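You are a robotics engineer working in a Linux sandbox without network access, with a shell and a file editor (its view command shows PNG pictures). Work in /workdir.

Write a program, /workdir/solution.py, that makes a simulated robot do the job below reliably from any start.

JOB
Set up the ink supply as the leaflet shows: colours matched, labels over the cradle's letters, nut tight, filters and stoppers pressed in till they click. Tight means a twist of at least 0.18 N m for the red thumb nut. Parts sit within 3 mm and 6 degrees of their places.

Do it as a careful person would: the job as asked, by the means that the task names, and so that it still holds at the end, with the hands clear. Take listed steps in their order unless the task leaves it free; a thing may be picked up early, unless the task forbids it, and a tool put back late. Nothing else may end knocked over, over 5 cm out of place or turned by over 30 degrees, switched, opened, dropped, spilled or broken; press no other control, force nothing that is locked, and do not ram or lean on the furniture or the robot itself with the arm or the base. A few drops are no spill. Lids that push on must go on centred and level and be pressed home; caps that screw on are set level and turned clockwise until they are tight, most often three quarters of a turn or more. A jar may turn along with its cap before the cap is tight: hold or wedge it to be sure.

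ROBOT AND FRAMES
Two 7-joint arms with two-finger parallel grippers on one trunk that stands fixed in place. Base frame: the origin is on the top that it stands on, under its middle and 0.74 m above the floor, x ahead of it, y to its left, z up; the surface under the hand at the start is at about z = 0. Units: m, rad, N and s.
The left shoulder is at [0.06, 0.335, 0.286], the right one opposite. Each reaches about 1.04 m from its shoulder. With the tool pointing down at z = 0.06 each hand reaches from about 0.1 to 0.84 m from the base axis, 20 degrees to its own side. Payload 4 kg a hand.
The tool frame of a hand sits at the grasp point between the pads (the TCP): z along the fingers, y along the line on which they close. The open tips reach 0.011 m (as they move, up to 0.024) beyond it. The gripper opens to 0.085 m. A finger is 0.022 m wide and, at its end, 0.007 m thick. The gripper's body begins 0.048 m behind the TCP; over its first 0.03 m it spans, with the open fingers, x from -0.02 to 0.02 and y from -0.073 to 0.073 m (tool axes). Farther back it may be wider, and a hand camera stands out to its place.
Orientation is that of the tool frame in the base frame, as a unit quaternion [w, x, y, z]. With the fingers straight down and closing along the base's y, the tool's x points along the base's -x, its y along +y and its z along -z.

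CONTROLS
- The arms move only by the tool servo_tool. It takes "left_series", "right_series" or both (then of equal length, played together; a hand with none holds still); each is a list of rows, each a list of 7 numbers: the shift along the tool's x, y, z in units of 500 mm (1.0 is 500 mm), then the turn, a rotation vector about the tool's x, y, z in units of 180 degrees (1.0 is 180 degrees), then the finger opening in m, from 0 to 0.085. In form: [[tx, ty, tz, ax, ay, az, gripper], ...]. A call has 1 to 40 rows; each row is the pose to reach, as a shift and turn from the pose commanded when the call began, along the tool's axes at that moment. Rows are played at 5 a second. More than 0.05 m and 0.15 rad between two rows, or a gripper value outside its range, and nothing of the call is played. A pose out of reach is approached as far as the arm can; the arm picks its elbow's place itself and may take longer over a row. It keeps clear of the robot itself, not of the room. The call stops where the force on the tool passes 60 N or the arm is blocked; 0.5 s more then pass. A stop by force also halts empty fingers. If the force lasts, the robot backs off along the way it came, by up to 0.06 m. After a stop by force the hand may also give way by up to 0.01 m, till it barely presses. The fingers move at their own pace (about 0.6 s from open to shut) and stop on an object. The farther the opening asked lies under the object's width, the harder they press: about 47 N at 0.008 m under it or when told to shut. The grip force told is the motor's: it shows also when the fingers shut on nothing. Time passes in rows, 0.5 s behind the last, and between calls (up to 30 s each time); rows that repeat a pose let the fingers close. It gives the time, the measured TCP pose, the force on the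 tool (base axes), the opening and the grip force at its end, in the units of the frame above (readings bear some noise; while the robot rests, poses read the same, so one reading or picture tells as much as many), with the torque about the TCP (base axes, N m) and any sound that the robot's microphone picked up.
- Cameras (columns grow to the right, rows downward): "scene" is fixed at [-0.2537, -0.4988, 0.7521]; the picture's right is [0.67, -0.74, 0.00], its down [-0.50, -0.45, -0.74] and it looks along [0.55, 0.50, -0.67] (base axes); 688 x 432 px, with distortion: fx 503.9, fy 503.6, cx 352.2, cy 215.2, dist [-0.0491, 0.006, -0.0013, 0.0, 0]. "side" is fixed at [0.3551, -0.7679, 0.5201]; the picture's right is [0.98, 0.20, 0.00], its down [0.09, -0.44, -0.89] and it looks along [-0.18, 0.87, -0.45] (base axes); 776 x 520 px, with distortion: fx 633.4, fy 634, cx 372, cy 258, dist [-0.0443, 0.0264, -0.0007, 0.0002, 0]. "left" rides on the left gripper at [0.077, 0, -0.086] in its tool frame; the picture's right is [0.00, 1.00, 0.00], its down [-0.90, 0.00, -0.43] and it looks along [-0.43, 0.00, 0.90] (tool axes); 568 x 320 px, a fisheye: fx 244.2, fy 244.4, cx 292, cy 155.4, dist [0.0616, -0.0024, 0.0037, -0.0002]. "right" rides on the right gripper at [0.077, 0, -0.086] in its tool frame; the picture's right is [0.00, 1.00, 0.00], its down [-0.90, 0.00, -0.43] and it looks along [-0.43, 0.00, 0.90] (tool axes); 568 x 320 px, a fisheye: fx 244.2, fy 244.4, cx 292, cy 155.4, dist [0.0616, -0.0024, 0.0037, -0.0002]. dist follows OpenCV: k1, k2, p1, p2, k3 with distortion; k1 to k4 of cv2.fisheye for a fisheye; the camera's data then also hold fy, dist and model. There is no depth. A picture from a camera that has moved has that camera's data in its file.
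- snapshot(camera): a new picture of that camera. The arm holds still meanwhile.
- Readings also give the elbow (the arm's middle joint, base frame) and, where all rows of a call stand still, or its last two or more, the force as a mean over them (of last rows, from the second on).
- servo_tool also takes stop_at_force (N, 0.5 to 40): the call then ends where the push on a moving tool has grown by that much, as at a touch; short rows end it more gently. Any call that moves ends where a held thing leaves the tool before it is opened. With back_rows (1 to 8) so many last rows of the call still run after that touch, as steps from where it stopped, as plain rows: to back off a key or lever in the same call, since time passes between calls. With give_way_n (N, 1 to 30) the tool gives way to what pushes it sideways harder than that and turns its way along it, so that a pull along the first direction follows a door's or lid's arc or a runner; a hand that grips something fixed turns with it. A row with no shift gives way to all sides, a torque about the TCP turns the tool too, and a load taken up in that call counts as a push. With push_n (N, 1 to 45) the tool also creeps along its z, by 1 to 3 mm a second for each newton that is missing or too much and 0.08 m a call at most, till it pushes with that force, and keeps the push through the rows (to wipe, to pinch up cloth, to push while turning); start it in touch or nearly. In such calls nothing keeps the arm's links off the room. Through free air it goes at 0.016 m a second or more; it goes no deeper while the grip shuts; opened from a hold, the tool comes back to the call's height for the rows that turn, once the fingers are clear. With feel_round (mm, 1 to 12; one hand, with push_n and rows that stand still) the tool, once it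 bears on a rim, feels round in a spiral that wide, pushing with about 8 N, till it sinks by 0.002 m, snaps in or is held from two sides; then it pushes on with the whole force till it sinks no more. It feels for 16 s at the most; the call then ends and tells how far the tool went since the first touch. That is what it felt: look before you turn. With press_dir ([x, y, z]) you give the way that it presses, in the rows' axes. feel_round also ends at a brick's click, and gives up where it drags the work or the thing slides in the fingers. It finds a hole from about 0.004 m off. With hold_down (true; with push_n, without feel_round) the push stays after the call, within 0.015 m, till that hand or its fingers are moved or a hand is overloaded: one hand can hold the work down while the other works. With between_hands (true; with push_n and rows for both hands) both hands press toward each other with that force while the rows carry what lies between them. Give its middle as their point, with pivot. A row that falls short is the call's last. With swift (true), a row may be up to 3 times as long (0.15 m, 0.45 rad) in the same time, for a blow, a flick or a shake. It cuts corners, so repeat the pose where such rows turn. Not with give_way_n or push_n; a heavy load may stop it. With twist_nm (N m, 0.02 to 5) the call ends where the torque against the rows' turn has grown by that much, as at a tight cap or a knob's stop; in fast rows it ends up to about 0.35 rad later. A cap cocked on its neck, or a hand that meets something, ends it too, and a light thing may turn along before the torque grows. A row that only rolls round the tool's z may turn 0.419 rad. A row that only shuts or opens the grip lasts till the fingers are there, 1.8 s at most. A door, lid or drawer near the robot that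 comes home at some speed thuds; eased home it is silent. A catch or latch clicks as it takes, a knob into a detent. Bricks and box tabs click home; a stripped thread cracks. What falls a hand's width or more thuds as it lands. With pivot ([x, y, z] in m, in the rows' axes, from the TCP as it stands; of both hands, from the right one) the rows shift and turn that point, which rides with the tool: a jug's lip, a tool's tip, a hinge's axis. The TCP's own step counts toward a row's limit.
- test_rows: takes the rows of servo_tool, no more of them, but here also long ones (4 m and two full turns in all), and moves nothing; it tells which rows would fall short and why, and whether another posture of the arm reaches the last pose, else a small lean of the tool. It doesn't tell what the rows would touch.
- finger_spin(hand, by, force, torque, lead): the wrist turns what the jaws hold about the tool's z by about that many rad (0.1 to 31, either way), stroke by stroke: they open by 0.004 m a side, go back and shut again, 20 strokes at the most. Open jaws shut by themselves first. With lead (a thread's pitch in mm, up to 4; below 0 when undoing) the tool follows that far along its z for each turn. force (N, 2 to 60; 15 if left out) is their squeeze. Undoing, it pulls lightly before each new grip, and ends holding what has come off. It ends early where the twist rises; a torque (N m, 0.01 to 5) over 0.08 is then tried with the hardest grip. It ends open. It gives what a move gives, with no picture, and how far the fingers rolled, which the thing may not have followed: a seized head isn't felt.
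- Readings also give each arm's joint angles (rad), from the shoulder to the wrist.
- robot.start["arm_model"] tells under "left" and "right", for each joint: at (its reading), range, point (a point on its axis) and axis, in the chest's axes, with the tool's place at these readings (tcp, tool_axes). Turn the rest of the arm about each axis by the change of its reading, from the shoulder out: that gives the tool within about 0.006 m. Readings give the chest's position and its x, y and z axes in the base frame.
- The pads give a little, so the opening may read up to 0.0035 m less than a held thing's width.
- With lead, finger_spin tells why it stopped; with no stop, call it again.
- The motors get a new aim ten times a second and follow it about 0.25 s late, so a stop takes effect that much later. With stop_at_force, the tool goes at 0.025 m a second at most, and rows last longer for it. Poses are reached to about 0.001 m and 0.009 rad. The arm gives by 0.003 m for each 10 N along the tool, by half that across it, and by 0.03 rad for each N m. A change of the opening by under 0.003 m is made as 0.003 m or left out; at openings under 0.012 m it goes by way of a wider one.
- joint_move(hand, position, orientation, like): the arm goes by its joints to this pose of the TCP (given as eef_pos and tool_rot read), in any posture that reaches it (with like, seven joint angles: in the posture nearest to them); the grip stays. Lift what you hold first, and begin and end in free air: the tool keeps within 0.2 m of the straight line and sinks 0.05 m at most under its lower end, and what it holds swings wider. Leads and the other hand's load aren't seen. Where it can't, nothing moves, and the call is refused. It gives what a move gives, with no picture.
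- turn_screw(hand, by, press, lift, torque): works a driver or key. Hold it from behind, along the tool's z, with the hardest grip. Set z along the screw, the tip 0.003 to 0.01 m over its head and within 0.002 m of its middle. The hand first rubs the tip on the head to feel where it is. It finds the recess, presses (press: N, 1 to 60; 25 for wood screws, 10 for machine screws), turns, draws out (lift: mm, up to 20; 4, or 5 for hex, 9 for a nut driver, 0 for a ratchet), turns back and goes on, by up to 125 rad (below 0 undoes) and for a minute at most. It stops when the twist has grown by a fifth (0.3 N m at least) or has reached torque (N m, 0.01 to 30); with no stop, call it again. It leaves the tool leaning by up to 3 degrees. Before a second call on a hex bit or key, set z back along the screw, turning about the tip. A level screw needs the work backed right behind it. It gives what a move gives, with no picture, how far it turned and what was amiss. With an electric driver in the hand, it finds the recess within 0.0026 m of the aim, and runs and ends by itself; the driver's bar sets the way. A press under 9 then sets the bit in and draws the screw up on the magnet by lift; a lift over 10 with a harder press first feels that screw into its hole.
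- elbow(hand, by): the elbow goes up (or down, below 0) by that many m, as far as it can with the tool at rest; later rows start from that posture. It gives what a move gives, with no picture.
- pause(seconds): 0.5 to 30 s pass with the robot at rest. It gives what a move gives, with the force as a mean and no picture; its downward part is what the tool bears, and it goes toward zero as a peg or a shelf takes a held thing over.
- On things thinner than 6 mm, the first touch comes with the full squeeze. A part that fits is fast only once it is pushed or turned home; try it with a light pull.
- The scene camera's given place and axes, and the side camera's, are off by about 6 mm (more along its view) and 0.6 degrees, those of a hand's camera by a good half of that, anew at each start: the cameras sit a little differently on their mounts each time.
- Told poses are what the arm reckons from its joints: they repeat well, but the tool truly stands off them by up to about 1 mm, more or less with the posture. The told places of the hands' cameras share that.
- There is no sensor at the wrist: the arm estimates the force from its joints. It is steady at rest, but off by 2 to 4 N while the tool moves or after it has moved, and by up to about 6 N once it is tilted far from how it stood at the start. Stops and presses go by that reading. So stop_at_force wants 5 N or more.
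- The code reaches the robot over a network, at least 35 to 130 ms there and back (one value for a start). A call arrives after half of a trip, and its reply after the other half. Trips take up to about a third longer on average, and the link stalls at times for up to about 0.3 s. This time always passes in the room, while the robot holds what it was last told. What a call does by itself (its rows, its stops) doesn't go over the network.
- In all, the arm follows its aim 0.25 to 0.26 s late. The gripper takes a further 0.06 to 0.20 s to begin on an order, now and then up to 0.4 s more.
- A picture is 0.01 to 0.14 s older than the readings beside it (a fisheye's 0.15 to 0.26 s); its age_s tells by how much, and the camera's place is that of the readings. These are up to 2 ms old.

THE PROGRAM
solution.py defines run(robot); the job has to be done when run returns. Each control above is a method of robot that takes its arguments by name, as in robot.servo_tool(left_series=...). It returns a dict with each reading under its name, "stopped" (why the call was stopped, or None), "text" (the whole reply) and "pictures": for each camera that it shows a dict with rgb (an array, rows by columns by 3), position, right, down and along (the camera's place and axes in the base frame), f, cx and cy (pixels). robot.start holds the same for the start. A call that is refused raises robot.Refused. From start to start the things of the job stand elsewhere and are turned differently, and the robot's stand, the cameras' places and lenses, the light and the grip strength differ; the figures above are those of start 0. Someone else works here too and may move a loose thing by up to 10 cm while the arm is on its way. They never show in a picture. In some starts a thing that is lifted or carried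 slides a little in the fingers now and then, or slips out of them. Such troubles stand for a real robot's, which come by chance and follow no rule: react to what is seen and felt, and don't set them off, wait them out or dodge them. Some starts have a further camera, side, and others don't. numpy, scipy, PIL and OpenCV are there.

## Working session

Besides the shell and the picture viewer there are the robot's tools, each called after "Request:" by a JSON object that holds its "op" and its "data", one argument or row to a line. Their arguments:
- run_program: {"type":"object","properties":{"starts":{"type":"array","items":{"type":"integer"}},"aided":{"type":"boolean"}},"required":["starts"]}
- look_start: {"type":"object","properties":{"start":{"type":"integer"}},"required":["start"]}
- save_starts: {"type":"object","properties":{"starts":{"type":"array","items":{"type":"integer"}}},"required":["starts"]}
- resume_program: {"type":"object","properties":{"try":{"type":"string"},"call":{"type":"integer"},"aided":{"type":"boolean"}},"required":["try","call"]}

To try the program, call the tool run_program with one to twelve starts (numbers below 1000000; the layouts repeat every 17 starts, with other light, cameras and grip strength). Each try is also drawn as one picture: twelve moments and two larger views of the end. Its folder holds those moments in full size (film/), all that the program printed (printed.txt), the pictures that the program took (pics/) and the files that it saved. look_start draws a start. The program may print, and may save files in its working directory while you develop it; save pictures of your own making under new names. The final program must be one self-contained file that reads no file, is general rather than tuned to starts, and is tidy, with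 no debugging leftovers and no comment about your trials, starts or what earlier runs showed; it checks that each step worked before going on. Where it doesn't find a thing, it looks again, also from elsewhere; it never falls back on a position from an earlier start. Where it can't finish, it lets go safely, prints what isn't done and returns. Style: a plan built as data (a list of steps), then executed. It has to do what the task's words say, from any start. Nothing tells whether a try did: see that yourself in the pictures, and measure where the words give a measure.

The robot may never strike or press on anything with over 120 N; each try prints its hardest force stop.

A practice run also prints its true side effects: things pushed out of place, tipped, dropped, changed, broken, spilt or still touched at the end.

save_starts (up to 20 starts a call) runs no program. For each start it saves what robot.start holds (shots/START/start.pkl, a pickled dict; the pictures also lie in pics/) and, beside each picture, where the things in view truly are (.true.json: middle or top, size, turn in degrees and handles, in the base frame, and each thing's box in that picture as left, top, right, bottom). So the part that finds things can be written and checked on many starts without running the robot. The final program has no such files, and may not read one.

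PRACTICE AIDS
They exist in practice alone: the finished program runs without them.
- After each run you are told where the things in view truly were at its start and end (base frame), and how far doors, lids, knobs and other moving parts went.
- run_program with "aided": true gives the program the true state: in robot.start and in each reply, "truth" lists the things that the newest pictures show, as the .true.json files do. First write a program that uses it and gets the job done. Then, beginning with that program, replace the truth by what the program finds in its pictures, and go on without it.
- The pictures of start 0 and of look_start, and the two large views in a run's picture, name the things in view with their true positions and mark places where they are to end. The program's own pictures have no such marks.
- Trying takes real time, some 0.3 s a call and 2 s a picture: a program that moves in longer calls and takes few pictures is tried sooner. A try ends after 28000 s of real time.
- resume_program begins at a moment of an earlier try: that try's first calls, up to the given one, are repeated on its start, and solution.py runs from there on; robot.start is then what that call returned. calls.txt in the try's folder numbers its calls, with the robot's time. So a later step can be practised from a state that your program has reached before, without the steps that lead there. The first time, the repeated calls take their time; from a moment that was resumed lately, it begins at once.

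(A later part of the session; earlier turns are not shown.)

```bash
cd /workdir && cat src/g_grips.py
```

```text
# ---------------------------------------------------------------- choosing how to move a part

DETOUR = 10     # the cost of having to put a part down once more


@dataclass(eq=False)
class Grip:
    tool: Pose              # the tool in the part's frame
    width: float
    cost: float
    final: bool = True      # whether the part can be fitted in this grip, not just moved
    margin: float = 0.012   # how much wider the fingers are on their way to the part
    give: float = 0.0       # how much narrower the part may get by turning between them

    @property
    def opening(self):
        return self.width + self.margin


@dataclass
class Transfer:
    cost: float = np.inf
    arm: Arm = None
    start: Pose = None
    grip: Grip = None
    goal: Pose = None
    final: bool = False     # whether the goal is the part's seat, or only a rest on the way


def stances(kind, pose):
    """The frames that describe the part equally well; a lying round part has its x upward."""
    if kind is BAR and pose.R[2, 2] < 0:
        pose = pose @ OVERTURN
    if not kind.round:
        return [pose]
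    if lies(pose):
        return [pose @ upright((0, 0, 0), np.arctan2(pose.R[2, 1], pose.R[2, 0]))]
    return [pose @ spin for spin in spins(12)]


def grips_at(tips, pointing, closing, width, cost, *more):
    """The two grips, camera to either side, that put the middle between the finger tips at `tips`."""
    return [Grip(Pose(np.c_[np.cross(y, pointing), y, pointing], tips - pointing * tip_reach(width)), width, cost, *more)
            for y in (closing, -closing)]


def leaning_grips(kind, lean, along, corner, cost):
    """Grips across a round part with the hand leaning from its z toward its x.

    The edge of the tips crosses the axis `along` it toward -z, `corner` from that edge's far end."""
    pointing, edge = -np.cos(lean) * Z - np.sin(lean) * X, np.cos(lean) * X - np.sin(lean) * Z
    return grips_at(-along * Z + (11 * MM - corner) * edge, pointing, Y, 2 * kind.radius, cost)


@lru_cache(None)
def lying_grips(kind):
    """Grips from the upper end of a round part that lies on its side; they let it be stood up."""
    grips = []
    for lean in np.array([33, 41, 50]) * DEG:
        for along, spare, cost in ((2.2, 2, 0.8), (2.2, 3.5, 1.4), (0, 2, 2.3)):
            corner = (kind.radius - spare * MM) / np.cos(lean)
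            beyond = max(corner - 22 * MM, 0) * np.sin(lean)
            grips += leaning_grips(kind, lean, along * MM + beyond, corner, cost + abs(lean - 40 * DEG))
    return grips


@lru_cache(None)
def standing_grips(kind):
    if kind is NUT:
        return [leaning_grips(kind, 0, along * MM, 11 * MM, 0.3 * (4 - along))[0] for along in (4, 1)]
    return [grip for lean, along, corner in ((0, 2.2, 11), (0.3, 2, 17), (0.55, 1, 17.5))
            for grip in leaning_grips(kind, lean, along * MM, corner * MM, 2 * lean)]


def pinches(kind, pose):
    """Grips from any side on a lying round part, or along y on a standing one; they are good only for moving it."""
    points, grips, up = kind.shape.solids.skin(0.001), [], pose.R[2]
    headings, depths = (np.arange(0, 180, 15) * DEG, (4.5, 2.7)) if lies(pose) else ([0], (2.7, 0, -1.8))
    for heading in headings:
        closing = turn(up * heading) @ unit(np.cross(up, Z) if lies(pose) else np.cross(up, X))
        across = points @ closing
        width = np.ptp(across)
        touches = np.array([points[side * across > (side * across).max() - 0.4 * MM].mean(0) for side in (1, -1)])
        skew = angle(touches[0] - touches[1], closing)
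        for lean in np.array([0, 15, -15, 28, -28, 40, -40, 52, -52]) * DEG if skew < 0.5 else []:
            pointing = turn(closing * lean) @ -up
            edge = np.cross(closing, pointing)
            play = 8.5 * MM - np.ptp(touches @ edge) / 2
            awkward = abs(lean) if lies(pose) else 3 * abs(abs(lean) - 38 * DEG)     # leaning lets it be laid down
            for depth, aside, margin in itertools.product(depths, (0, 0.35, -0.35, 1, -1), (12, 7)):
                tips = touches.mean(0) + pointing * (np.ptp(touches @ pointing) / 2 + depth * MM) + aside * play * edge
                cost = 2 + 3 * skew + awkward + 0.7 * abs(aside) + 0.3 * (depths[0] - depth) + 0.2 * (12 - margin)
                grips += grips_at(tips, pointing, closing, width, cost, False, margin * MM, width - 2 * kind.radius)
    return grips


@lru_cache(None)
def tank_grips():
    """By the upper end, to fit it; or anywhere else, from any side, to move it."""
    grips, ways = [], ((Y, 0.048), (X, 0.030))
    for (closing, width), lean, depth in itertools.product(ways, np.arange(-60, 61, 15) * DEG, (24, 14, 5)):
        pointing = turn(closing * lean) @ -Z
        grips += grips_at((28 * Z + depth * pointing) * MM, pointing, closing, width, 2 * abs(lean) + (24 - depth) / 12)
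    for (closing, width), lean, z in itertools.product(ways, np.arange(0, 360, 22.5) * DEG, (0, 18, -18, 36, -36)):
        pointing = turn(closing * lean) @ -Z
        for depth, margin in ((10, 12), (-2, 12), (-2, 7), (-13, 12))[:4 if closing is X else 3]:
            cost = 1 + abs(z) / 24 + (10 - depth) / 20 + 0.2 * (12 - margin)
            tips = (z * Z + depth * pointing) * MM
            if abs(tips[2] - 0.006 * pointing[2]) < 0.038:
                grips += grips_at(tips, pointing, closing, width, cost, False, margin * MM)
    return grips


@lru_cache(None)
def bar_grips():
    """Across its width; or across its height, so as to tip it back when it lies on its side."""
    grips = []
    for x, lean in itertools.product((0, 0.02, -0.02, 0.053, -0.053), (0, 0.25, -0.25, 0.5, -0.5)):
        cost = 20 * abs(x) + 4 * abs(lean)
        grips += grips_at(x * X + (8 * abs(np.sin(lean)) - 3) * MM * Z, turn(Y * lean) @ -Z, Y, 0.014, cost)
        for side in (Y, -Y):
            grips += grips_at(x * X + 2 * MM * side, turn(Z * lean) @ side, Z, 0.010, cost, False)
    return grips


def grips_for(kind, pose, final):
    """(frame, grip) for each grip on a part that has this pose; with `final`, only those that it can be fitted in."""
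    frames = stances(kind, pose)
    if not kind.round:
        grips = tank_grips() if kind is TANK else bar_grips()
    elif lies(pose):
        grips = lying_grips(kind)
    else:
        grips = standing_grips(kind) if frames[0].R[2, 2] > 0 else []
    spare = [(frame, grip) for frame in frames for grip in pinches(kind, frame)] if kind.round and not final else []
    return [(frame, grip) for frame in frames for grip in grips if grip.final or not final] + spare


def rest_attitudes(kind, pose):
    """(cost, turn) for the ways in which a part may be put down, to be taken afresh."""
    rests = [(0, spin.R) for spin in spins(8) if kind not in PLUGS]
    if kind in PLUGS or kind is NUT and pose.R[2, 2] < 0.8:
        rests += [(0, spin.R @ turn(-Y * np.pi / 2)) for spin in spins(10)]
    if kind in (NUT, STOPPER) and pose.R[2, 2] < -0.8:
        rests += [(2, spin.R @ OVERTURN.R) for spin in spins(4)]
    if kind is TANK and pose.R[2, 2] < 0.8:
        axis = np.argmax(np.abs(pose.R[2, :2]))
        rests += [(2, spin.R @ swing(pose.R[:, axis] * np.sign(pose.R[2, axis]), Z) @ pose.R) for spin in spins(8)]
    if kind is BAR and lies(pose):
        rests += [(2, spin.R @ turn(X * roll)) for spin in spins(4) for roll in (0.6, -0.6)]
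    return rests


def crowding(obstacles, own, tool, grip):
    """How tight it is for the hand to come down to a grip, or to leave it; infinite where it would touch."""
    room = obstacles.gap(hand_body(grip.width).placed(tool))
    for lift in (0, 0.015, 0.035, 0.06):
        if room < 1.2 * MM:
            return np.inf
        hand = hand_body(grip.opening).placed(tool.shifted(lift * Z))
        room = min(room, obstacles.gap(hand), own.gap(hand))
    return np.inf if room < 1.2 * MM else max(1 - room / 0.004, 0)


class Planner:
    """Chooses the arm, the grip and the goal for the next move of one part."""

    def __init__(self, pilot, bench, part):
        self.pilot, self.bench, self.part = pilot, bench, part
        self.obstacles, self.body = bench.obstacles(part), shape_body(part.kind.shape)
        turns = spins({TANK: 1, BAR: 2, NUT: 12}.get(part.kind, 24))
        self.seat = bench.place_of(part)
        self.seats = [(0, self.seat @ spin) for spin in turns]
        if part.kind in PLUGS:      # a plug may be let go half way in, where the fingers cannot follow it
            self.seats += [(4, pose.shifted(3.7 * MM * Z)) for _, pose in self.seats]
        self.seating = lru_cache(None)(lambda arm, grip: self.placing(arm, grip, self.seats, arm.joints))

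    def plan(self, afresh=False):
        """The move to the part's seat, or else to a rest from where that is possible."""
        best = Transfer() if afresh else self.fitting(self.ways(True))
        if best.cost > 6:
            ways = self.ways(False)
            for rests in self.rests() if ways else []:
                best = min(best, self.resting(ways, rests), key=lambda move: move.cost)
                if best.cost < ways[0][0] + 7:
                    break
        if best.arm is None:
            raise Trouble(f"no way of moving the {self.part.name} is clear")
        return best

    def in_place(self, grips):
        """How to get at the part with one of these grips where it sits in its seat."""
        frames = [(0, self.seat.shifted(Z * (self.part.pose.p[2] - self.seat.p[2])) @ spin) for spin in spins(12)]
        moves = []
        for arm, grip in itertools.product(self.pilot.crew, grips):
            cost, frame = self.placing(arm, grip, frames, arm.joints)
            moves.append(Transfer(grip.cost + cost + 0.8 * (arm is not self.pilot.active), arm, frame, grip))
        best = min(moves, key=lambda move: move.cost)
        if best.start is None:
            raise Trouble(f"the {self.part.name} cannot be got at")
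        return best

    def ways(self, final):
        """The ways of having the part in a hand: as it is held already, or else by taking it where it lies."""
        arm = self.pilot.carrier
        if arm is None:
            return self.pickings(self.part.pose, final)
        grip = replace(arm.grasp, tool=arm.hold.inv())
        return [(0, arm, None, grip, arm.joints)] * (grip.final or not final)

    def pickings(self, pose, final):
        """(cost, arm, start, grip, joint angles) for each way of taking the part at this pose, easiest first."""
        obstacles, own = self.bench.obstacles(self.part, pose.p), self.body.placed(pose)
        ways = []
        for start, grip in sorted(grips_for(self.part.kind, pose, final), key=lambda item: item[1].cost):
            tool = start @ grip.tool
            arms = [arm for arm in self.pilot.crew if tool.R[2, 2] < -0.3 and len(arm.chain.postures(tool)[0])]
            cost = grip.cost + crowding(obstacles, own, tool, grip) if arms else np.inf
            for arm in arms if cost < np.inf else []:
                strain, q = self.pilot.ease(arm, tool, hand_body(grip.width), arm.joints)
                ways += [(cost + strain + 0.8 * (arm is not self.pilot.active), arm, start, grip, q)] * int(strain < np.inf)
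            if len(ways) > 400:
                break
        return sorted(ways, key=lambda way: way[0])

    def placing(self, arm, grip, goals, before, best=(np.inf, None)):
        """The easiest of the (cost, pose) goals for the part held in this grip, with its whole cost."""
        hand = hand_body(grip.width, self.part, grip.tool.inv())
        for cost, goal in goals:
            tool = goal @ grip.tool
            if cost < best[0] and tool.R[2, 2] < (-0.3 if lies(goal) else 0.1):
                cost += arm.chain.postures(tool)[1].min(initial=np.inf) / 2
                cost += crowding(self.obstacles, self.body.placed(goal), tool, grip) if cost < best[0] else 0
                cost += self.pilot.ease(arm, tool, hand, before)[0] / 2 if cost < best[0] else 0
                best = (cost, goal) if cost < best[0] else best
        return best

    def fitting(self, ways):
        """The best move to the seat by one of these ways of taking the part."""
        best = Transfer()
        for cost, arm, start, grip, _ in ways:
            more, goal = self.seating(arm, grip) if cost < best.cost else (np.inf, None)
            if cost + more < best.cost:
                best = Transfer(cost + more, arm, start, grip, Pose(goal.R, self.seat.p), True)
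        return best

    def resting(self, ways, rests):
        """The best move to one of the rests; the search ends once a few are known that lead on to the seat."""
        best, patience = Transfer(), np.inf
        for cost, arm, start, grip, q in ways:
            more, goal = self.placing(arm, grip, rests, q, (best.cost - cost, None))
            if goal is not None:
                best, patience = Transfer(cost + more, arm, start, grip, goal), min(patience, 40 if more < DETOUR else 400)
            patience -= 1
            if patience < 0:
                break
        return best

    def onward(self, pose):
        """What it would cost to fit the part from this pose; at most the price of yet another rest."""
        return min(self.fitting(self.pickings(pose, True)).cost, DETOUR)

    def rests(self):
        """Lists of (cost, pose) at which the part may be put down, one list for each place."""
        kind, pose = self.part.kind, self.part.pose or self.pilot.carrier.load_pose
        for spot in self.free_spots(pose.p):
            flat = [(cost, Pose(R, spot + Z * kind.height(R))) for cost, R in rest_attitudes(kind, pose)]
            flat = [(cost + self.onward(rest), rest) for cost, rest in flat]
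            rests = [(cost + 400 * drop, rest.shifted(Z * drop)) for cost, rest in flat for drop in (0, 0.003, 0.006)]
            yield sorted(rests, key=lambda rest: rest[0])

    def free_spots(self, origin):
        """Places on the board with room round them, in easy reach and not far out of the way from the origin."""
        bench, spots = self.bench, []
        grid = bench.board([(x, y, BOARD_TOP) for x in np.arange(-0.1, 0.11, 0.02) for y in np.arange(-0.26, 0.27, 0.02)])
        room = (bench.screens(self.part) + bench.room() + BOARD.solids[1:].placed(bench.board)).distance(grid + 0.008 * Z)
        needed = min(np.linalg.norm(self.body.points, axis=1).max() + 0.008, 0.9 * room.max())
        remoteness = sum(np.linalg.norm(grid - point, axis=1) for point in ((0.4, 0, 0), origin, self.seat.p))
        for k in np.argsort(0.06 * remoteness - np.minimum(room, needed + 0.05)):
            if room[k] > needed and all(np.linalg.norm(grid[k] - spot) > 0.07 for spot in spots):
                spots.append(grid[k])
        return spots[:4]
```

```bash
cd /workdir && cat src/i_fitter.py
```

```text
# ---------------------------------------------------------------- handling the parts

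HOVER = 0.04        # the hand takes its last look from this far over a grip
SQUEEZE = 0.008     # the fingers are sent this far under a part's width
TOUCH = 7           # newtons that count as a touch
HARDEST = 48        # newtons beyond which a plug is not pressed further
TIGHT = 0.35        # the twist, in N m, to which the nut is driven
PATIENCE = 9        # how often the work on one part may go wrong


class Fitter:
    """Does the steps of the leaflet.  Each of them checks its own work and may be tried again."""

    def __init__(self, robot):
        self.bench = Bench()
        self.pilot = Pilot(robot, self.bench)
        self.finder = Finder(self.pilot, self.bench)
        self.setbacks = Counter()

    def carry_out(self, step):
        """Fit the step's parts, putting off those that give trouble, and look them over; whether all went well."""
        parts = [part for part in self.bench.parts if part.kind in step.kinds]
        while True:
            todo = [self.pilot.carrier.load] if self.pilot.carrier else [part for part in parts if not part.fitted]
            part = min(todo, key=self.setbacks.__getitem__, default=None)
            if self.setbacks[part] > PATIENCE:
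                return False
            try:
                self.finder.survey()
                if part:
                    step.action(self, part)
                    part.pose, part.fitted = self.bench.place_of(part), True
                elif missed := self.finder.inspect(parts):
                    self.setbacks.update(missed)
                else:
                    return True
            except Trouble as trouble:
                print(f"{step.text}: {trouble}")
                self.setbacks[part] += 1
                self.recover()

    def recover(self):
        """Take stock of what the working hand holds, and lift it clear of whatever it was at."""
        arm = self.pilot.active
        with suppress(Trouble):
            arm.grip(arm.opening, rest=3)
            if arm.load and arm.width - arm.opening < 2.5 * MM:
                arm.load = None
            elif arm.load and not arm.holds:
                arm.grasp = replace(arm.grasp, width=arm.width, final=False)
            arm.glide(raised(arm.pose, arm.body(arm.opening)), stride=0.01)

    def stand_down(self):
        """Put down what is still held, and take both hands away from the work."""
        for _ in range(2):
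            with suppress(Trouble):
                if arm := self.pilot.carrier:
                    self.put_down(Planner(self.pilot, self.bench, arm.load).plan(afresh=True))
        with suppress(Trouble):
            if arm := self.pilot.carrier:
                arm.shift(-Z * arm.pose.p[2], stride=0.008, stop_at_force=TOUCH)
                self.let_go(arm)
        for arm in self.pilot.arms:
            with suppress(Trouble):
                self.pilot.park(arm)

    # ------------------------------------------------------------ the three ways of fitting a part

    def set_down(self, part):
        """A tank into its slot, the bar over the post, or a plug loosely into its port."""
        self.set_in(part)
        if self.pilot.carrier:
            self.let_go(self.pilot.carrier)

    def screw_on(self, nut):
        """The nut onto the post, and round till it is tight on the bar."""
        short, arm = self.set_in(nut), self.pilot.carrier
        if arm and angle(arm.pose.R[:, 2], -Z) > 12 * DEG:      # only an upright hand can turn it
            self.let_go(arm)
        if not self.pilot.carrier:
            self.take(nut, Planner(self.pilot, self.bench, nut).in_place(standing_grips(NUT)[:1]))
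        arm = self.pilot.carrier
        home = arm.pose.p - short * Z
        try:
            for _ in range(6):
                reply = arm.spin(31, TIGHT)
                short -= reply["fingers rolled"] / (2 * np.pi) * PITCH
                tight = "torque" in (reply["stopped"] or "")
                if tight or arm.width < NUT.radius or short < -4 * MM:
                    break
                arm.glide(Pose(arm.pose.R, home + max(short, 0) * Z), rest=2)
            cocked = tight and short > 3.5 * MM
            if cocked:
                arm.spin(-4, 2 * TIGHT)
        finally:
            self.let_go(arm)
        if cocked or not tight:
            raise Trouble("the nut did not run down tight on the bar")

    def plug_in(self, plug):
        """A filter or a stopper into its port, and pressed till it clicks."""
        clicks = self.pilot.link.clicks
        self.set_down(plug)
        if self.pilot.link.clicks == clicks and not self.prod(plug):
            raise Trouble(f"the {plug.name} did not click")

    # ------------------------------------------------------------ fetching

    def set_in(self, part):
        """Bring the part into its seat, unless it is there, and keep hold of it; how far short of home it then is."""
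        doubtful = self.setbacks[part] % 3 == 2
        for _ in range(5):
            if not self.pilot.carrier:
                self.finder.locate(part)
            seated = not self.pilot.carrier and self.bench.sits(part, part.kind.proud)
            if seated and not doubtful:
                return part.pose.p[2] - self.bench.place_of(part).p[2]
            move = Planner(self.pilot, self.bench, part).plan(doubtful and bool(seated or self.pilot.carrier))
            if not self.pilot.carrier:
                self.take(part, move)
                self.lift(move.arm, seated)
            if move.final:
                return self.insert(move)
            self.put_down(move)
            doubtful = False
        raise Trouble(f"the {part.name} cannot be taken in a way that lets it be fitted")

    def take(self, part, move):
        """Shut the fingers on the part, after a last look that it is still there."""
        arm, grip = move.arm, move.grip
        tool = move.start @ grip.tool
        self.pilot.travel(arm, tool.shifted(HOVER * Z), grip.opening, tool)
        fit = self.finder.confirm(part, [arm.look()], move.start)
        with self.pilot.noting_snag(arm, tool):
            if 0 < fit.support < 0.5 * SEEN:
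                raise Trouble(f"the {part.name} is no longer where it was")
            tool = tool.shifted(fit.pose.p - move.start.p)
            arm.glide(tool.shifted(0.022 * Z))
            arm.glide(tool, stride=0.003, stop_at_force=TOUCH)
            if arm.pose.gap(tool)[0] > 3 * MM:
                raise Trouble(f"the fingers met something on their way to the {part.name}")
            arm.grip(grip.width - grip.give - SQUEEZE, rest=3)
            arm.load, arm.hold = part, grip.tool.inv().shifted(arm.pose.inv()(tool.p) * [1, 0, 1])
            arm.grasp = replace(grip, tool=arm.hold.inv())
            if not arm.holds:
                self.let_go(arm)
                raise Trouble(f"the fingers did not close rightly on the {part.name}")
        part.pose = None

    def lift(self, arm, gently):
        """Raise the load off what it rests on; out of its own seat only `gently`, since it may be fast there."""
        start = arm.pose
        stopped = arm.shift(HOVER * Z, stride=0.004, stop_at_force=8 if gently else 25)["stopped"]
        self.check_hold(arm)
        if stopped:
            arm.glide(start, stride=0.003, stop_at_force=TOUCH)
            part = self.let_go(arm)
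            part.fitted = bool(gently)
            raise Trouble(f"the {part.name} holds fast")

    @staticmethod
    def check_hold(arm):
        if not arm.holds:
            raise Trouble(f"the {arm.load.name} is not in the fingers")

    @staticmethod
    def let_go(arm):
        """Open the fingers and draw them up off the load, which stays where it is."""
        part, arm.load.pose, arm.load = arm.load, arm.load_pose, None
        arm.grip(arm.grasp.opening, rest=2)
        arm.shift(HOVER * Z, stride=0.01)
        return part

    def put_down(self, move):
        arm = move.arm
        tool = move.goal @ arm.hold.inv()
        self.pilot.travel(arm, tool.shifted(HOVER * Z), None, tool)
        self.check_hold(arm)
        arm.glide(tool.shifted(-1 * MM * Z), stride=0.003, stop_at_force=TOUCH)
        self.check_hold(arm)
        self.let_go(arm)

    # ------------------------------------------------------------ aiming, lowering and pressing

    def insert(self, move):
        """Lower the load into its seat, feeling for the way in if it lands on the rim; how far short it stays."""
        arm, part = move.arm, move.arm.load
        seat = self.bench.base_of(part).inv() @ move.goal
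        goal = self.offer(move, seat)
        with self.pilot.noting_snag(arm, goal @ arm.hold.inv()):
            if self.lower(arm, goal) > part.kind.proud:
                arm.glide(arm.pose, rest=4, push_n=9, feel_round=3, press_dir=(-arm.pose.R[2]).tolist())
                self.lower(arm, goal)
                goal = self.sight(arm, seat)
            short = arm.load_pose.p[2] - goal.p[2]
            if short > part.kind.proud or self.miss(arm, goal) > 3.5 * MM:
                raise Trouble(f"the {part.name} caught on its way in")
        return short

    def offer(self, move, seat):
        """Hold the load just over its seat; returns where it has to go as the hand's camera sees it."""
        arm, part, tool = move.arm, move.arm.load, move.goal @ move.arm.hold.inv()
        gap = max(POST_TOP * MM + BOARD_TOP - (move.goal.p[2] + part.kind.foot + part.kind.depth), 0) + 0.012
        self.pilot.travel(arm, tool.shifted(Z * (part.kind.depth + gap)), None, tool)
        part.offered = True
        goal = self.sight(arm, seat)
        if self.miss(arm, goal) > 2 * MM:
            self.hover(arm, goal, gap)
        for _ in range(3):
            self.hover(arm, goal, 4 * MM)
            goal = self.sight(arm, seat)
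            if self.miss(arm, goal) < 1.5 * MM:
                break
        for gap in (3, 2, 1.5, 2, 1.5):
            self.hover(arm, goal, gap * MM)
            if gap < 3 and self.miss(arm, goal) < 0.4 * MM:
                break
        return goal

    def sight(self, arm, seat):
        """Where the load has to go, by one picture that shows both it and its seat."""
        self.check_hold(arm)
        view = arm.look()
        self.finder.in_hand(arm, view)
        goal = self.finder.base_in(view, arm) @ seat
        if arm.load.kind.round:
            goal = Pose(swing(arm.load_pose.R[:, 2], goal.R[:, 2]) @ arm.load_pose.R, goal.p)
        return goal

    @staticmethod
    def miss(arm, goal):
        """How far the load's foot is from the line down to its goal."""
        foot = arm.load.kind.foot * Z
        return np.linalg.norm((arm.load_pose(foot) - goal(foot))[:2])

    @staticmethod
    def hover(arm, goal, gap):
        """Bring the load over its goal, with its foot `gap` short of the first touch."""
        over = goal.shifted(Z * (arm.load.kind.depth + gap))
        descent = {"stride": 0.005, "stop_at_force": TOUCH} if arm.load_pose.p[2] > over.p[2] + 0.005 else {}
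        if stopped := arm.glide(over @ arm.hold.inv(), rest=3, **descent)["stopped"]:
            raise Trouble(f"the {arm.load.name} did not get over its seat ({stopped})")

    def lower(self, arm, goal):
        """Lower the load till it touches; how far short of the goal it then is."""
        short = arm.load_pose.p[2] - goal.p[2]
        reply = arm.shift(-Z * (short + 9 * MM), stride=0.001 if short < 0.02 else 0.002, stop_at_force=TOUCH)
        self.check_hold(arm)
        short = arm.load_pose.p[2] - goal.p[2]
        if not reply["stopped"] or short < -4 * MM:
            raise Trouble(f"the {arm.load.name} met no seat")
        return short

    def prod(self, plug):
        """Press on a plug that stands in its port with the tips of the shut fingers; whether it clicked."""
        top, clicks = shape_body(plug.kind.shape).points[:, 2].max(), self.pilot.link.clicks
        grips = [grip for lean in (0, 0.09, 0.18)
                 for grip in grips_at((top + 5 * MM) * Z, turn(Y * lean) @ -Z, Y, 0.0, 12 * lean, False, 0.0)]
        move = Planner(self.pilot, self.bench, plug).in_place(grips)
        arm, tool = move.arm, move.start @ move.grip.tool
        self.pilot.travel(arm, tool.shifted(0.015 * Z), 0.0, tool)
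        home = self.bench.place_of(plug).p[2] + top - tip_reach(0) * tool.R[2, 2]
        arm.shift(Z * (home - 9 * MM - arm.pose.p[2]), stride=0.001, stop_at_force=TOUCH)
        if -3.5 * MM < arm.pose.p[2] - home < plug.kind.proud:
            self.press(arm, clicks)
        arm.shift(HOVER * Z, stride=0.01)
        return arm.link.clicks > clicks

    @staticmethod
    def press(arm, clicks):
        """Push harder and harder till there is one more click, giving way sideways; at the hardest, rock a little."""
        aim, bias, rocks = arm.pose.p, arm.force * [1, 1, 0], spins(3) * 3
        while arm.link.clicks == clicks and rocks and np.linalg.norm(aim - arm.pose.p) < 0.05:
            step = -Z if arm.force[2] < HARDEST else rocks.pop()(X)
            step = 2.5 * MM * step + 0.25 * MM * (arm.force - bias) * [1, 1, 0]
            if arm.shift(step, rest=2)["stopped"]:
                return
            aim = aim + step
        arm.shift(arm.pose.p - aim, stride=0.004)


# ---------------------------------------------------------------- the plan

@dataclass
class Step:
    text: str
    kinds: tuple            # the parts that have to be in their places after it
    action: Callable        # fits one of them


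PLAN = [
    Step("stand the tanks in their slots, labels over the letters", (TANK,), Fitter.set_down),
    Step("lay the clamp bar over the post", (BAR,), Fitter.set_down),
    Step("tighten the thumb nut", (NUT,), Fitter.screw_on),
    Step("press the air filters into the narrow ports", (FILTER,), Fitter.plug_in),
    Step("press each stopper into the wide port of its colour", (FILTER, STOPPER), Fitter.plug_in),
]


def run(robot):
    fitter = Fitter(robot)
    undone = list(itertools.dropwhile(fitter.carry_out, PLAN))
    fitter.stand_down()
    for step in undone:
        print(f"Not done: {step.text}.")
    missing = [part.name for part in fitter.bench.parts if not part.fitted]
    print(f"Not in place: {', '.join(missing)}." if missing else "All parts of the ink supply are fitted.")
```

```bash
cd /workdir && cat src/h_finder.py
```

```text
# ---------------------------------------------------------------- finding things

SEEN = 0.22     # the least score of a fit that counts
LOW = 0.058     # what is spotted higher than this lies on top of something
LOOSE, FLAT = freedom(4, 8), freedom((4, 4, 0.2), (0.1, 0.1, 8))
NUDGES = np.array(list(itertools.product((-1, 0, 1), repeat=3)))
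ANY_WAY = [(0, 0), (180, 0), (30, 15), (-30, 15), (90, 10), (-90, 10)]
# Distance and (heading, pitch) choices of the pictures that tell how a camera sits on its mount.
LENS_VIEWS = [(0.33, ANY_WAY), (0.2, [(0, 15), (-25, 25)]), (0.2, [(90, 25), (-90, 25), (60, 30), (-60, 30)]),
              (0.2, [(180, 15), (150, 10), (-150, 10)])]
LENS_VIEWS_AFAR = [(0.2, [(heading + aside, pitch) for pitch in (35, 48) for aside in (0, 12, -12)])
                   for heading in (-90, -50, -130, 90, 50, 130)]
# Rounds of searching: the camera's height, and the spots that it looks at, from the board's middle.
ROUNDS = [(0.3, [(0.01, 0.33), (-0.04, 0.17), (0.03, 0), (0.03, -0.17), (0.01, -0.34), (-0.11, -0.33), (-0.11, -0.16)]),
          (0.29, [(x, s * y) for x, s in ((0.1, 1), (-0.12, -1)) for y in (-0.4, -0.2, 0, 0.15, 0.3)]),
          (0.38, [(x, s * y) for x, s in ((-0.25, 1), (0, -1), (0.18, 1)) for y in (-0.6, -0.3, 0, 0.3, 0.5)])]


class Finder:
    """Keeps the bench up to date from pictures."""

    def __init__(self, pilot, bench):
        self.pilot, self.bench = pilot, bench
        self.surveyed = False
        self.cradle_moved = False
        self.mirages = []       # places where a part seemed to be and was not

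    def survey(self):
        """Find the board and the cradle, learn how the cameras sit, and find the parts; later only a moved cradle."""
        bench, pilot = self.bench, self.pilot
        if self.cradle_moved:
            self.find_cradle(self.sweep(*ROUNDS[0]))
            self.note_cradle(self.fit_cradle(bench.cradle, self.view_cradle()))
            self.cradle_moved = False
        if self.surveyed:
            return
        pilot.crew = list(pilot.arms)
        self.find_board()
        views = self.sweep(*ROUNDS[0])
        bench.board = (find_board(views) or Fit(bench.board, 0, 0)).pose
        self.find_cradle(views)
        for arm in (pilot.active, pilot.other(pilot.active)):
            views += self.tune_lens(arm, [view for view in views if view.lens is arm.lens])
        self.read_letters(views)
        self.search(bench.parts, [view for view in views if any(view.lens is arm.lens for arm in pilot.crew)])
        self.surveyed = True

    def find_board(self):
        views = []
        for x, y in ((0.33, 0.15), (0.33, -0.3), (0.4, -0.05), (0.3, -0.6), (0.3, 0.5)):
            views += self.pilot.gaze(np.array([x, y, 0]), 0.52, ANY_WAY)
            fit = find_board(views) if len(views) > 1 else None
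            if fit:
                self.bench.board = fit.pose
                return
        raise Trouble("the kit board is not to be seen")

    def sweep(self, height, spots):
        return [view for x, y in spots for view in self.pilot.gaze(self.bench.board.p + (x, y, 0), height, ANY_WAY)]

    def tune_lens(self, arm, earlier):
        """Calibrate this arm's camera on the cradle; an arm that cannot get there is left out of the work."""
        bench, middle = self.bench, self.bench.cradle((0, 0, 0.04))
        views = []
        for distance, ways in LENS_VIEWS + LENS_VIEWS_AFAR:
            views += self.pilot.gaze(middle, distance, ways, [arm]) if len(views) < 4 else []
        if len(views) < 3:
            self.pilot.crew = [other for other in self.pilot.crew if other is not arm]
            return []
        things = [(CRADLE, bench.cradle, bench.screens(cradle=False)), (BOARD, bench.board, bench.screens())]
        bench.cradle, bench.board = (upright((*pose.p[:2], z), pose.yaw)
                                     for pose, z in zip(calibrate(arm.lens, views + earlier, things), (BOARD_TOP, 0)))
        return views

    def fit_cradle(self, guess, views):
        """The fit of the cradle from this guess, with the fitted parts taken along as screens."""
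        shift = guess @ (self.bench.cradle or guess).inv()
        screens = sum((part.kind.shape.solids.placed(shift @ part.pose) for part in self.bench.parts if part.fitted), TRUNK)
        nearest = sorted(views, key=lambda view: view.pixel_size(guess.p))[:4]
        return refine(CRADLE, guess, nearest, freedom((8, 8, 0.3), (0.03, 0.03, 5)), screens, (6, 4, 3, 2, 2))

    def note_cradle(self, fit):
        """Follow the small shifts of the cradle, by a fit that is well borne out."""
        if fit.support > 0.4 and fit.count > 100:
            self.bench.move_cradle(fit.pose)

    def find_cradle(self, views):
        """Find the cradle by its slots or by a tank in it; its letters face the way they did, if that is known."""
        bench = self.bench
        guesses = cradle_guesses(views, bench.board)
        if bench.cradle:
            guesses = [bench.cradle] + [g if g.R[:, 0] @ bench.cradle.R[:, 0] > 0 else g @ HALF_TURN for g in guesses]
        for tank in [part for part in bench.parts if part.fitted and part.kind is TANK and part.colour != "black"][:2]:
            for point, yaw in itertools.product(self.candidates(tank, views, [0.09], TRUNK)[:1], np.arange(-42, 43, 6)):
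                guesses.append(upright((*point[:2], tank.pose.p[2]), bench.cradle.yaw + yaw * DEG) @ tank.seat.inv())
        best = max((self.fit_cradle(guess, views) for guess in guesses), key=lambda fit: fit.support)
        if best.support < 0.15:
            raise Trouble("the cradle is not to be seen")
        bench.move_cradle(best.pose)

    def read_letters(self, views):
        """Settle which long side of the cradle bears the coloured letters."""
        cradle, views = self.bench.cradle, list(views)
        for side in (90, -90, 60, -120, None):
            votes = letter_votes(cradle, views) - letter_votes(cradle @ HALF_TURN, views)
            if abs(votes) > 0.6:
                self.bench.cradle = cradle if votes > 0 else cradle @ HALF_TURN
                return
            if side:
                ways = [(cradle.yaw / DEG + side + aside, pitch) for aside in (0, 30, -30) for pitch in (35, 22)]
                views += self.pilot.gaze(cradle((0, 0, 0.03)), 0.33, ways)
        raise Trouble("the cradle's letters are not to be seen")

    def search(self, wanted, views=None):
        """Look over the table, farther afield each round, till the wanted parts are found; check the rest as well."""
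        bench, seen = self.bench, []
        for number, (height, spots) in enumerate(ROUNDS):
            seen += views if views and not number else self.sweep(height, spots)
            seen += [] if views or number else self.view_cradle()
            self.find_cradle(seen)
            for part in bench.parts:
                if part.pose and not part.fitted and 0 < self.confirm(part, seen, part.pose).support < 0.6 * SEEN:
                    part.pose = None
            self.spot_all(seen, wide=number > 0)
            if all(part.pose for part in wanted):
                return

    def spot_all(self, views, wide):
        """Big before small and coloured before black, since what is known no longer misleads; then once more."""
        for parts in ([part for part in self.bench.parts if part.kind in kinds] for kinds in ((TANK,), (BAR, NUT), PLUGS)):
            for again, part in itertools.product((False, True), sorted(parts, key=lambda part: part.colour == "black")):
                if part.pose is None and all(arm.load is not part for arm in self.pilot.arms):
                    self.spot(part, views, wide, again)

    def spot(self, part, views, wide, thorough):
        """Take the best fit among the likely places; `thorough` first adds nearer pictures of the likeliest."""
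        bench = self.bench
        known = bench.screens(part).grown(3 * MM) + (Solids() if wide else bench.room().grown(-0.01))
        heights = (0.025, 0.055, 0.085) if part.kind is TANK else (0.008, 0.017, 0.026, 0.06, 0.112, 0.124)
        points = self.candidates(part, views, heights, known)[:2 if thorough else 10 if wide else 6]
        for point, heading in itertools.product(points, (0, 120, -120)) if thorough else []:
            views += self.pilot.gaze(point, 0.25, [(heading + aside, 18) for aside in (0, 30, -30)])
        merit, seat = SEEN, [bench.place_of(part).p] if part.offered else []
        for point in seat + points:
            fit = self.recognise(part, views, point, thorough)
            doubts = sum(other is part.kind and np.linalg.norm(place - fit.pose.p) < 0.015 for other, place in self.mirages)
            if fit.support * 0.7 ** doubts > merit:
                part.pose, merit = fit.pose, fit.support * 0.7 ** doubts
            if merit > 0.42:
                break

    def candidates(self, part, views, heights, known):
        """Points, likeliest first, at which the views agree on a patch of the part's colour outside what is known."""
        kind, board, cell = part.kind, self.bench.board.p, 0.003
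        xs, ys = board[0] + np.arange(-0.45, 0.3, cell), board[1] + np.arange(-0.7, 0.6, cell)
        astray = np.hypot(np.maximum(np.abs(xs - board[0]) - 0.14, 0)[:, None], np.maximum(np.abs(ys - board[1]) - 0.31, 0))
        spread, found, room = (0.011 if kind in (TANK, BAR) else 0.004) / cell, [], self.bench.room().grown(-0.01)
        for z in heights:
            veils, votes, voices = known[known.tops > z] + self.bench.lookalikes(part), 0, 1.0
            for view in views:
                image, valid = view.plan_view(view.likeness(part.colour, kind.size), z, xs, ys, view.shadow(veils))
                x, y, height = view.camera.p
                nearness = np.minimum(0.12 / ((xs[:, None] - x) ** 2 + (ys - y) ** 2 + (height - z) ** 2), 2)
                votes, voices = votes + image * valid * nearness, voices + valid * nearness
            patch, surroundings = (cv2.GaussianBlur((votes / voices) ** 2, (0, 0), k * spread) for k in (1, 3))
            merit = (patch - 0.7 * surroundings) / (1 + 4 * surroundings)
            for i, j in np.argwhere((merit == cv2.dilate(merit, np.ones((7, 7)))) & (merit > 0.012)):
                point = np.array([xs[i], ys[j], z])
                gap = known.distance([point])[0]
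                if gap > -3 * MM and (z < LOW or part.fitted or gap < 0.4 * kind.size + 0.01):
                    found.append((merit[i, j] / (1 + astray[i, j] / 0.2 + 2 * (room.distance([point])[0] < 0)), point))
        points = []
        for _, point in sorted(found, key=lambda item: -item[0]):
            if all(np.linalg.norm(point - other) > kind.slack + 0.01 for other in points):
                points.append(point)
        return points

    def evidence(self, part, views, point):
        """The nearest views that show the point, each with its image of what speaks for the part and against it."""
        screens, around = self.bench.screens(part), point + 0.4 * part.kind.slack * np.array([X, -X, Y, -Y, Z, 0 * Z])
        views, evidence = [view for view in views if view.sees(around, screens).sum() >= 3], []
        for view in sorted(views, key=lambda view: view.pixel_size(point))[:5]:
            image = view.likeness(part.colour, part.kind.size) - 0.4
            silent = in_front(view, screens, point) | (view.shadow(self.bench.lookalikes(part)) & (image > 0))
            evidence.append((view, image * ~silent))
        return evidence

    def scored(self, part, evidence, guess, stiffness):
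        """The fit from this guess, scored by its edges and its colour together."""
        shape, views, screens = part.kind.shape, [view for view, _ in evidence], self.bench.screens(part)
        fit = refine(shape, guess, views, stiffness, screens, (8, 6, 4, 3, 2, 2) if part.kind is TANK else (4, 3, 2.5, 2, 2))
        share = coverage(shape, fit.pose, evidence) if screens.distance([fit.pose.p])[0] > -4 * MM else 0
        return Fit(fit.pose, 1e-3 + fit.support * np.sqrt(max(share, 0)), fit.count)

    def confirm(self, part, views, guess):
        """The fit from a pose at which the part has been seen; its score is zero if no view shows the place."""
        evidence = self.evidence(part, views, guess.p)
        return self.scored(part, evidence, guess, freedom((2, 2, 0.3), (0.5, 0.5, 3))) if evidence else Fit(guess, 0.0, 0)

    def rested(self, part, pose):
        """The pose laid exactly on the surface under it, or None if it is far from standing or lying flat there."""
        kind, axis = part.kind, np.argmax(np.abs(pose.R[2]))
        up = pose.R[:, axis] * np.sign(pose.R[2, axis])
        if kind.round and lies(pose):
            up = unit(Z - pose.R[:, 2] * pose.R[2, 2])
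        R = swing(up, Z) @ pose.R
        heights = self.bench.levels(part, pose.p) + kind.height(R)
        z = heights[np.abs(heights - pose.p[2]).argmin()]
        return Pose(R, (*pose.p[:2], z)) if angle(up, Z) < 28 * DEG and abs(z - pose.p[2]) < 6 * MM else None

    def polished(self, part, evidence, guess):
        """The fit from this guess, or the one flat on the surface if that does about as well."""
        fit = self.scored(part, evidence, guess, LOOSE)
        flat = self.rested(part, fit.pose)
        flat = flat and self.scored(part, evidence, flat, FLAT)
        return flat if flat and flat.support > 0.85 * fit.support else fit

    def recognise(self, part, views, point, thorough=False):
        """The best fit of the part near the point, however it lies; if it is weak, `thorough` tries harder."""
        kind, evidence = part.kind, self.evidence(part, views, point)
        if len(evidence) < 2:
            return Fit(upright(point), 0.0, 0)
        floors = self.bench.levels(part, point)
        if kind in PLUGS and floors.max() > 2 * BOARD_TOP:      # its spigot may be in a hole
            floors = np.r_[floors, floors.max() - kind.depth]
        guesses = silhouettes(kind.shape, kind.attitudes, point, kind.slack, floors, evidence)
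        flat = list(filter(None, (self.rested(part, guess) for guess in guesses if np.abs(guess.R[2]).max() > 0.99)))
        known = list(filter(None, (part.pose, part.offered and self.bench.place_of(part))))
        fits = [self.scored(part, evidence, guess, LOOSE) for guess in guesses[:6] + known]
        fits += [self.scored(part, evidence, guess, FLAT) for guess in flat[:3]]
        if thorough and max(fit.support for fit in fits) < 0.5:
            fits += [self.scored(part, evidence, guess.shifted(0.1 * kind.size * way), FLAT)
                     for guess in flat[:8] for way in (0 * X, X, -X, Y, -Y)]
            for step in (16 * DEG, 11 * DEG, 6 * DEG):
                nearby = np.array([turn(step * way) @ guess.R for guess in guesses[:4] for way in NUDGES])
                guesses = silhouettes(kind.shape, nearby, point, kind.slack, floors, evidence)
                fits += [self.scored(part, evidence, guess, LOOSE) for guess in guesses[:3]]
        best = max(fits, key=lambda fit: fit.support).pose
        guesses = [best] + [pose @ twin for pose in (best, self.rested(part, best)) if pose for twin in kind.twins]
        return max((self.polished(part, evidence, guess) for guess in guesses),
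                   key=lambda fit: fit.support + (0.1 * self.label_votes(part, fit.pose, views) if kind is TANK else 0))

    def label_votes(self, tank, pose, views):
        return label_votes(pose, views, self.bench.screens(tank))

    def close_views(self, part):
        """Pictures of the part from close by; of a tank, such that a narrow side shows."""
        def wish(sights):
            return 4 * max(0.35 - np.abs(sights @ part.pose.R[:, 1]).max(), 0) * (part.kind is TANK)

        return self.pilot.watch(part.middle, (0.15, 0.19, 0.25) if part.kind.round else (0.2, 0.24, 0.3), part, wish)

    def locate(self, part):
        """Find out exactly how a loose part lies, searching for it if it is not where it was."""
        for _ in range(4):
            if part.pose is None:
                self.search([part])
            if part.pose is None:
                break
            views = self.close_views(part)
            if np.linalg.norm(part.pose.p - self.bench.cradle.p) < 0.16:
                self.note_cradle(self.fit_cradle(self.bench.cradle, views))
            fit = self.recognise(part, views, part.middle, thorough=True)
            if fit.support > SEEN:
                moved = np.linalg.norm(fit.pose.p - part.pose.p) > 0.008
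                part.pose = fit.pose
                if not moved:
                    return views + (self.tell_ends(part) if part.kind is FILTER else [])
            else:
                self.mirages.append((part.kind, part.pose.p))
                part.pose = None
        raise Trouble(f"the {part.name} is not to be found")

    def tell_ends(self, part):
        """Settle which end of a lying filter is the longer, chamfered one, from very close and side on."""
        axis, views, votes = part.pose.R[:, 2], [], 0.0
        heading, screens = np.arctan2(axis[1], axis[0]) / DEG, self.bench.screens(part)
        for distance, side in itertools.product((0.065, 0.085, 0.11), (90, -90)) if lies(part.pose) else []:
            ways = [(heading + side + aside, pitch) for pitch in (35, 22, 5) for aside in (0, 20, -20)]
            for view in self.pilot.gaze(part.pose.p, distance, ways, aside=0.42, screens=screens):
                here, turned = (refine(part.kind.shape, part.pose @ twin, [view], freedom((2, 2, 0.5), (1, 1, 4)), screens,
                                       (7, 4, 3, 2, 2)) for twin in (Pose(), OVERTURN))
                views, votes = views + [view], votes + here.support - turned.support
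            if len(views) >= 3 or len(views) and abs(votes) > 0.09:
                break
        if votes < 0:
            part.pose = part.pose @ OVERTURN
        return views

    def view_cradle(self):
        """Pictures of the cradle from its two long sides and from above."""
        cradle, views = self.bench.cradle, []
        for side, pitches in ((90, (40, 25)), (-90, (40, 25)), (0, (0, 12))):
            ways = [(cradle.yaw / DEG + side + aside, pitch) for aside in (0, 30, -30, 60, -60) for pitch in pitches]
            views += self.pilot.gaze(cradle((0, 0, 0.085)), 0.21, ways if side else ANY_WAY)
        return views

    def inspect(self, parts):
        """Look the fitted parts over, the doubtful ones from close by; returns those that are not in their seats."""
        bench, views = self.bench, self.view_cradle()
        self.note_cradle(self.fit_cradle(bench.cradle, views))
        for part in parts:
            backward = part.kind is TANK and self.label_votes(part, part.pose, views) < 0
            if backward or self.confirm(part, views, part.pose).support < SEEN:
                part.fitted = False
                self.locate(part)
                if bench.sits(part, 3 * MM):
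                    part.pose, part.fitted = bench.place_of(part), True
        return [part for part in parts if not part.fitted]

    def in_hand(self, arm, view):
        """See how the load really sits between the pads; it may have slid or turned there."""
        kind, tool, screens, fits = arm.load.kind, view.tool, self.bench.screens(), []
        leeway, tilts = (0.7, [0]) if kind in PLUGS else (3, [0, 9, -9])        # a plug is too light to swing
        stiffness, down = freedom((0.8, 0.4, 0.8), (0.5, leeway, 0.5), tool.R), unit(-tool.R[2] * [1, 0, 1])
        slides = sorted(np.arange(-3 * MM, kind.size / 3, 3 * MM), key=abs)
        for tilt, aside, slide in itertools.product(tilts, (0, 3 * MM, -3 * MM), slides):
            start = Pose(turn(Y * tilt * DEG), slide * down + aside * np.cross(Y, down)) @ arm.hold
            anchor = start if slide > 7 * MM else arm.grasp.tool.inv()
            fit = refine(kind.shape, tool @ anchor, [view], stiffness, screens, (4, 3, 2, 2), tool @ start)
            fits.append((fit.support - 0.45 * np.hypot(aside, slide) / kind.size - 0.003 * abs(tilt), fit, anchor))
            if fits[-1][0] > 0.7:
                break
        _, fit, anchor = max(fits, key=lambda item: item[0])
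        arm.hold, arm.grasp = tool.inv() @ fit.pose, replace(arm.grasp, tool=anchor.inv())
        return fit

    def base_in(self, view, arm):
        """The pose, as this view shows it, of the cradle or tank that the arm's load goes into."""
        bench, part = self.bench, arm.load
        load = part.kind.shape.solids.grown(1.5 * MM).placed(arm.load_pose)
        base = cradle = refine_round(3.5 * MM, 1, CRADLE, bench.cradle, [view], freedom((2, 2, 0.7), (0.15, 0.15, 1)),
                                     bench.screens(cradle=False) + load, (7, 5, 3.5, 2.5, 2, 2))
        if part.base:
            guess = cradle.pose @ part.base.seat
            base = refine_round(2 * MM, 1, TANK.shape, guess, [view], freedom((0.8, 0.8, 0.4), (0.2, 0.2, 0.7)),
                                bench.screens(part.base) + load, (4, 3, 2, 2))
            base = base if base.support > 0.33 else replace(cradle, pose=guess)
        if base.support < 0.33 and cradle.count > 60:
            self.cradle_moved = True
            raise Trouble(f"the seat of the {part.name} is not where it was")
        self.note_cradle(cradle)
        return base.pose
```

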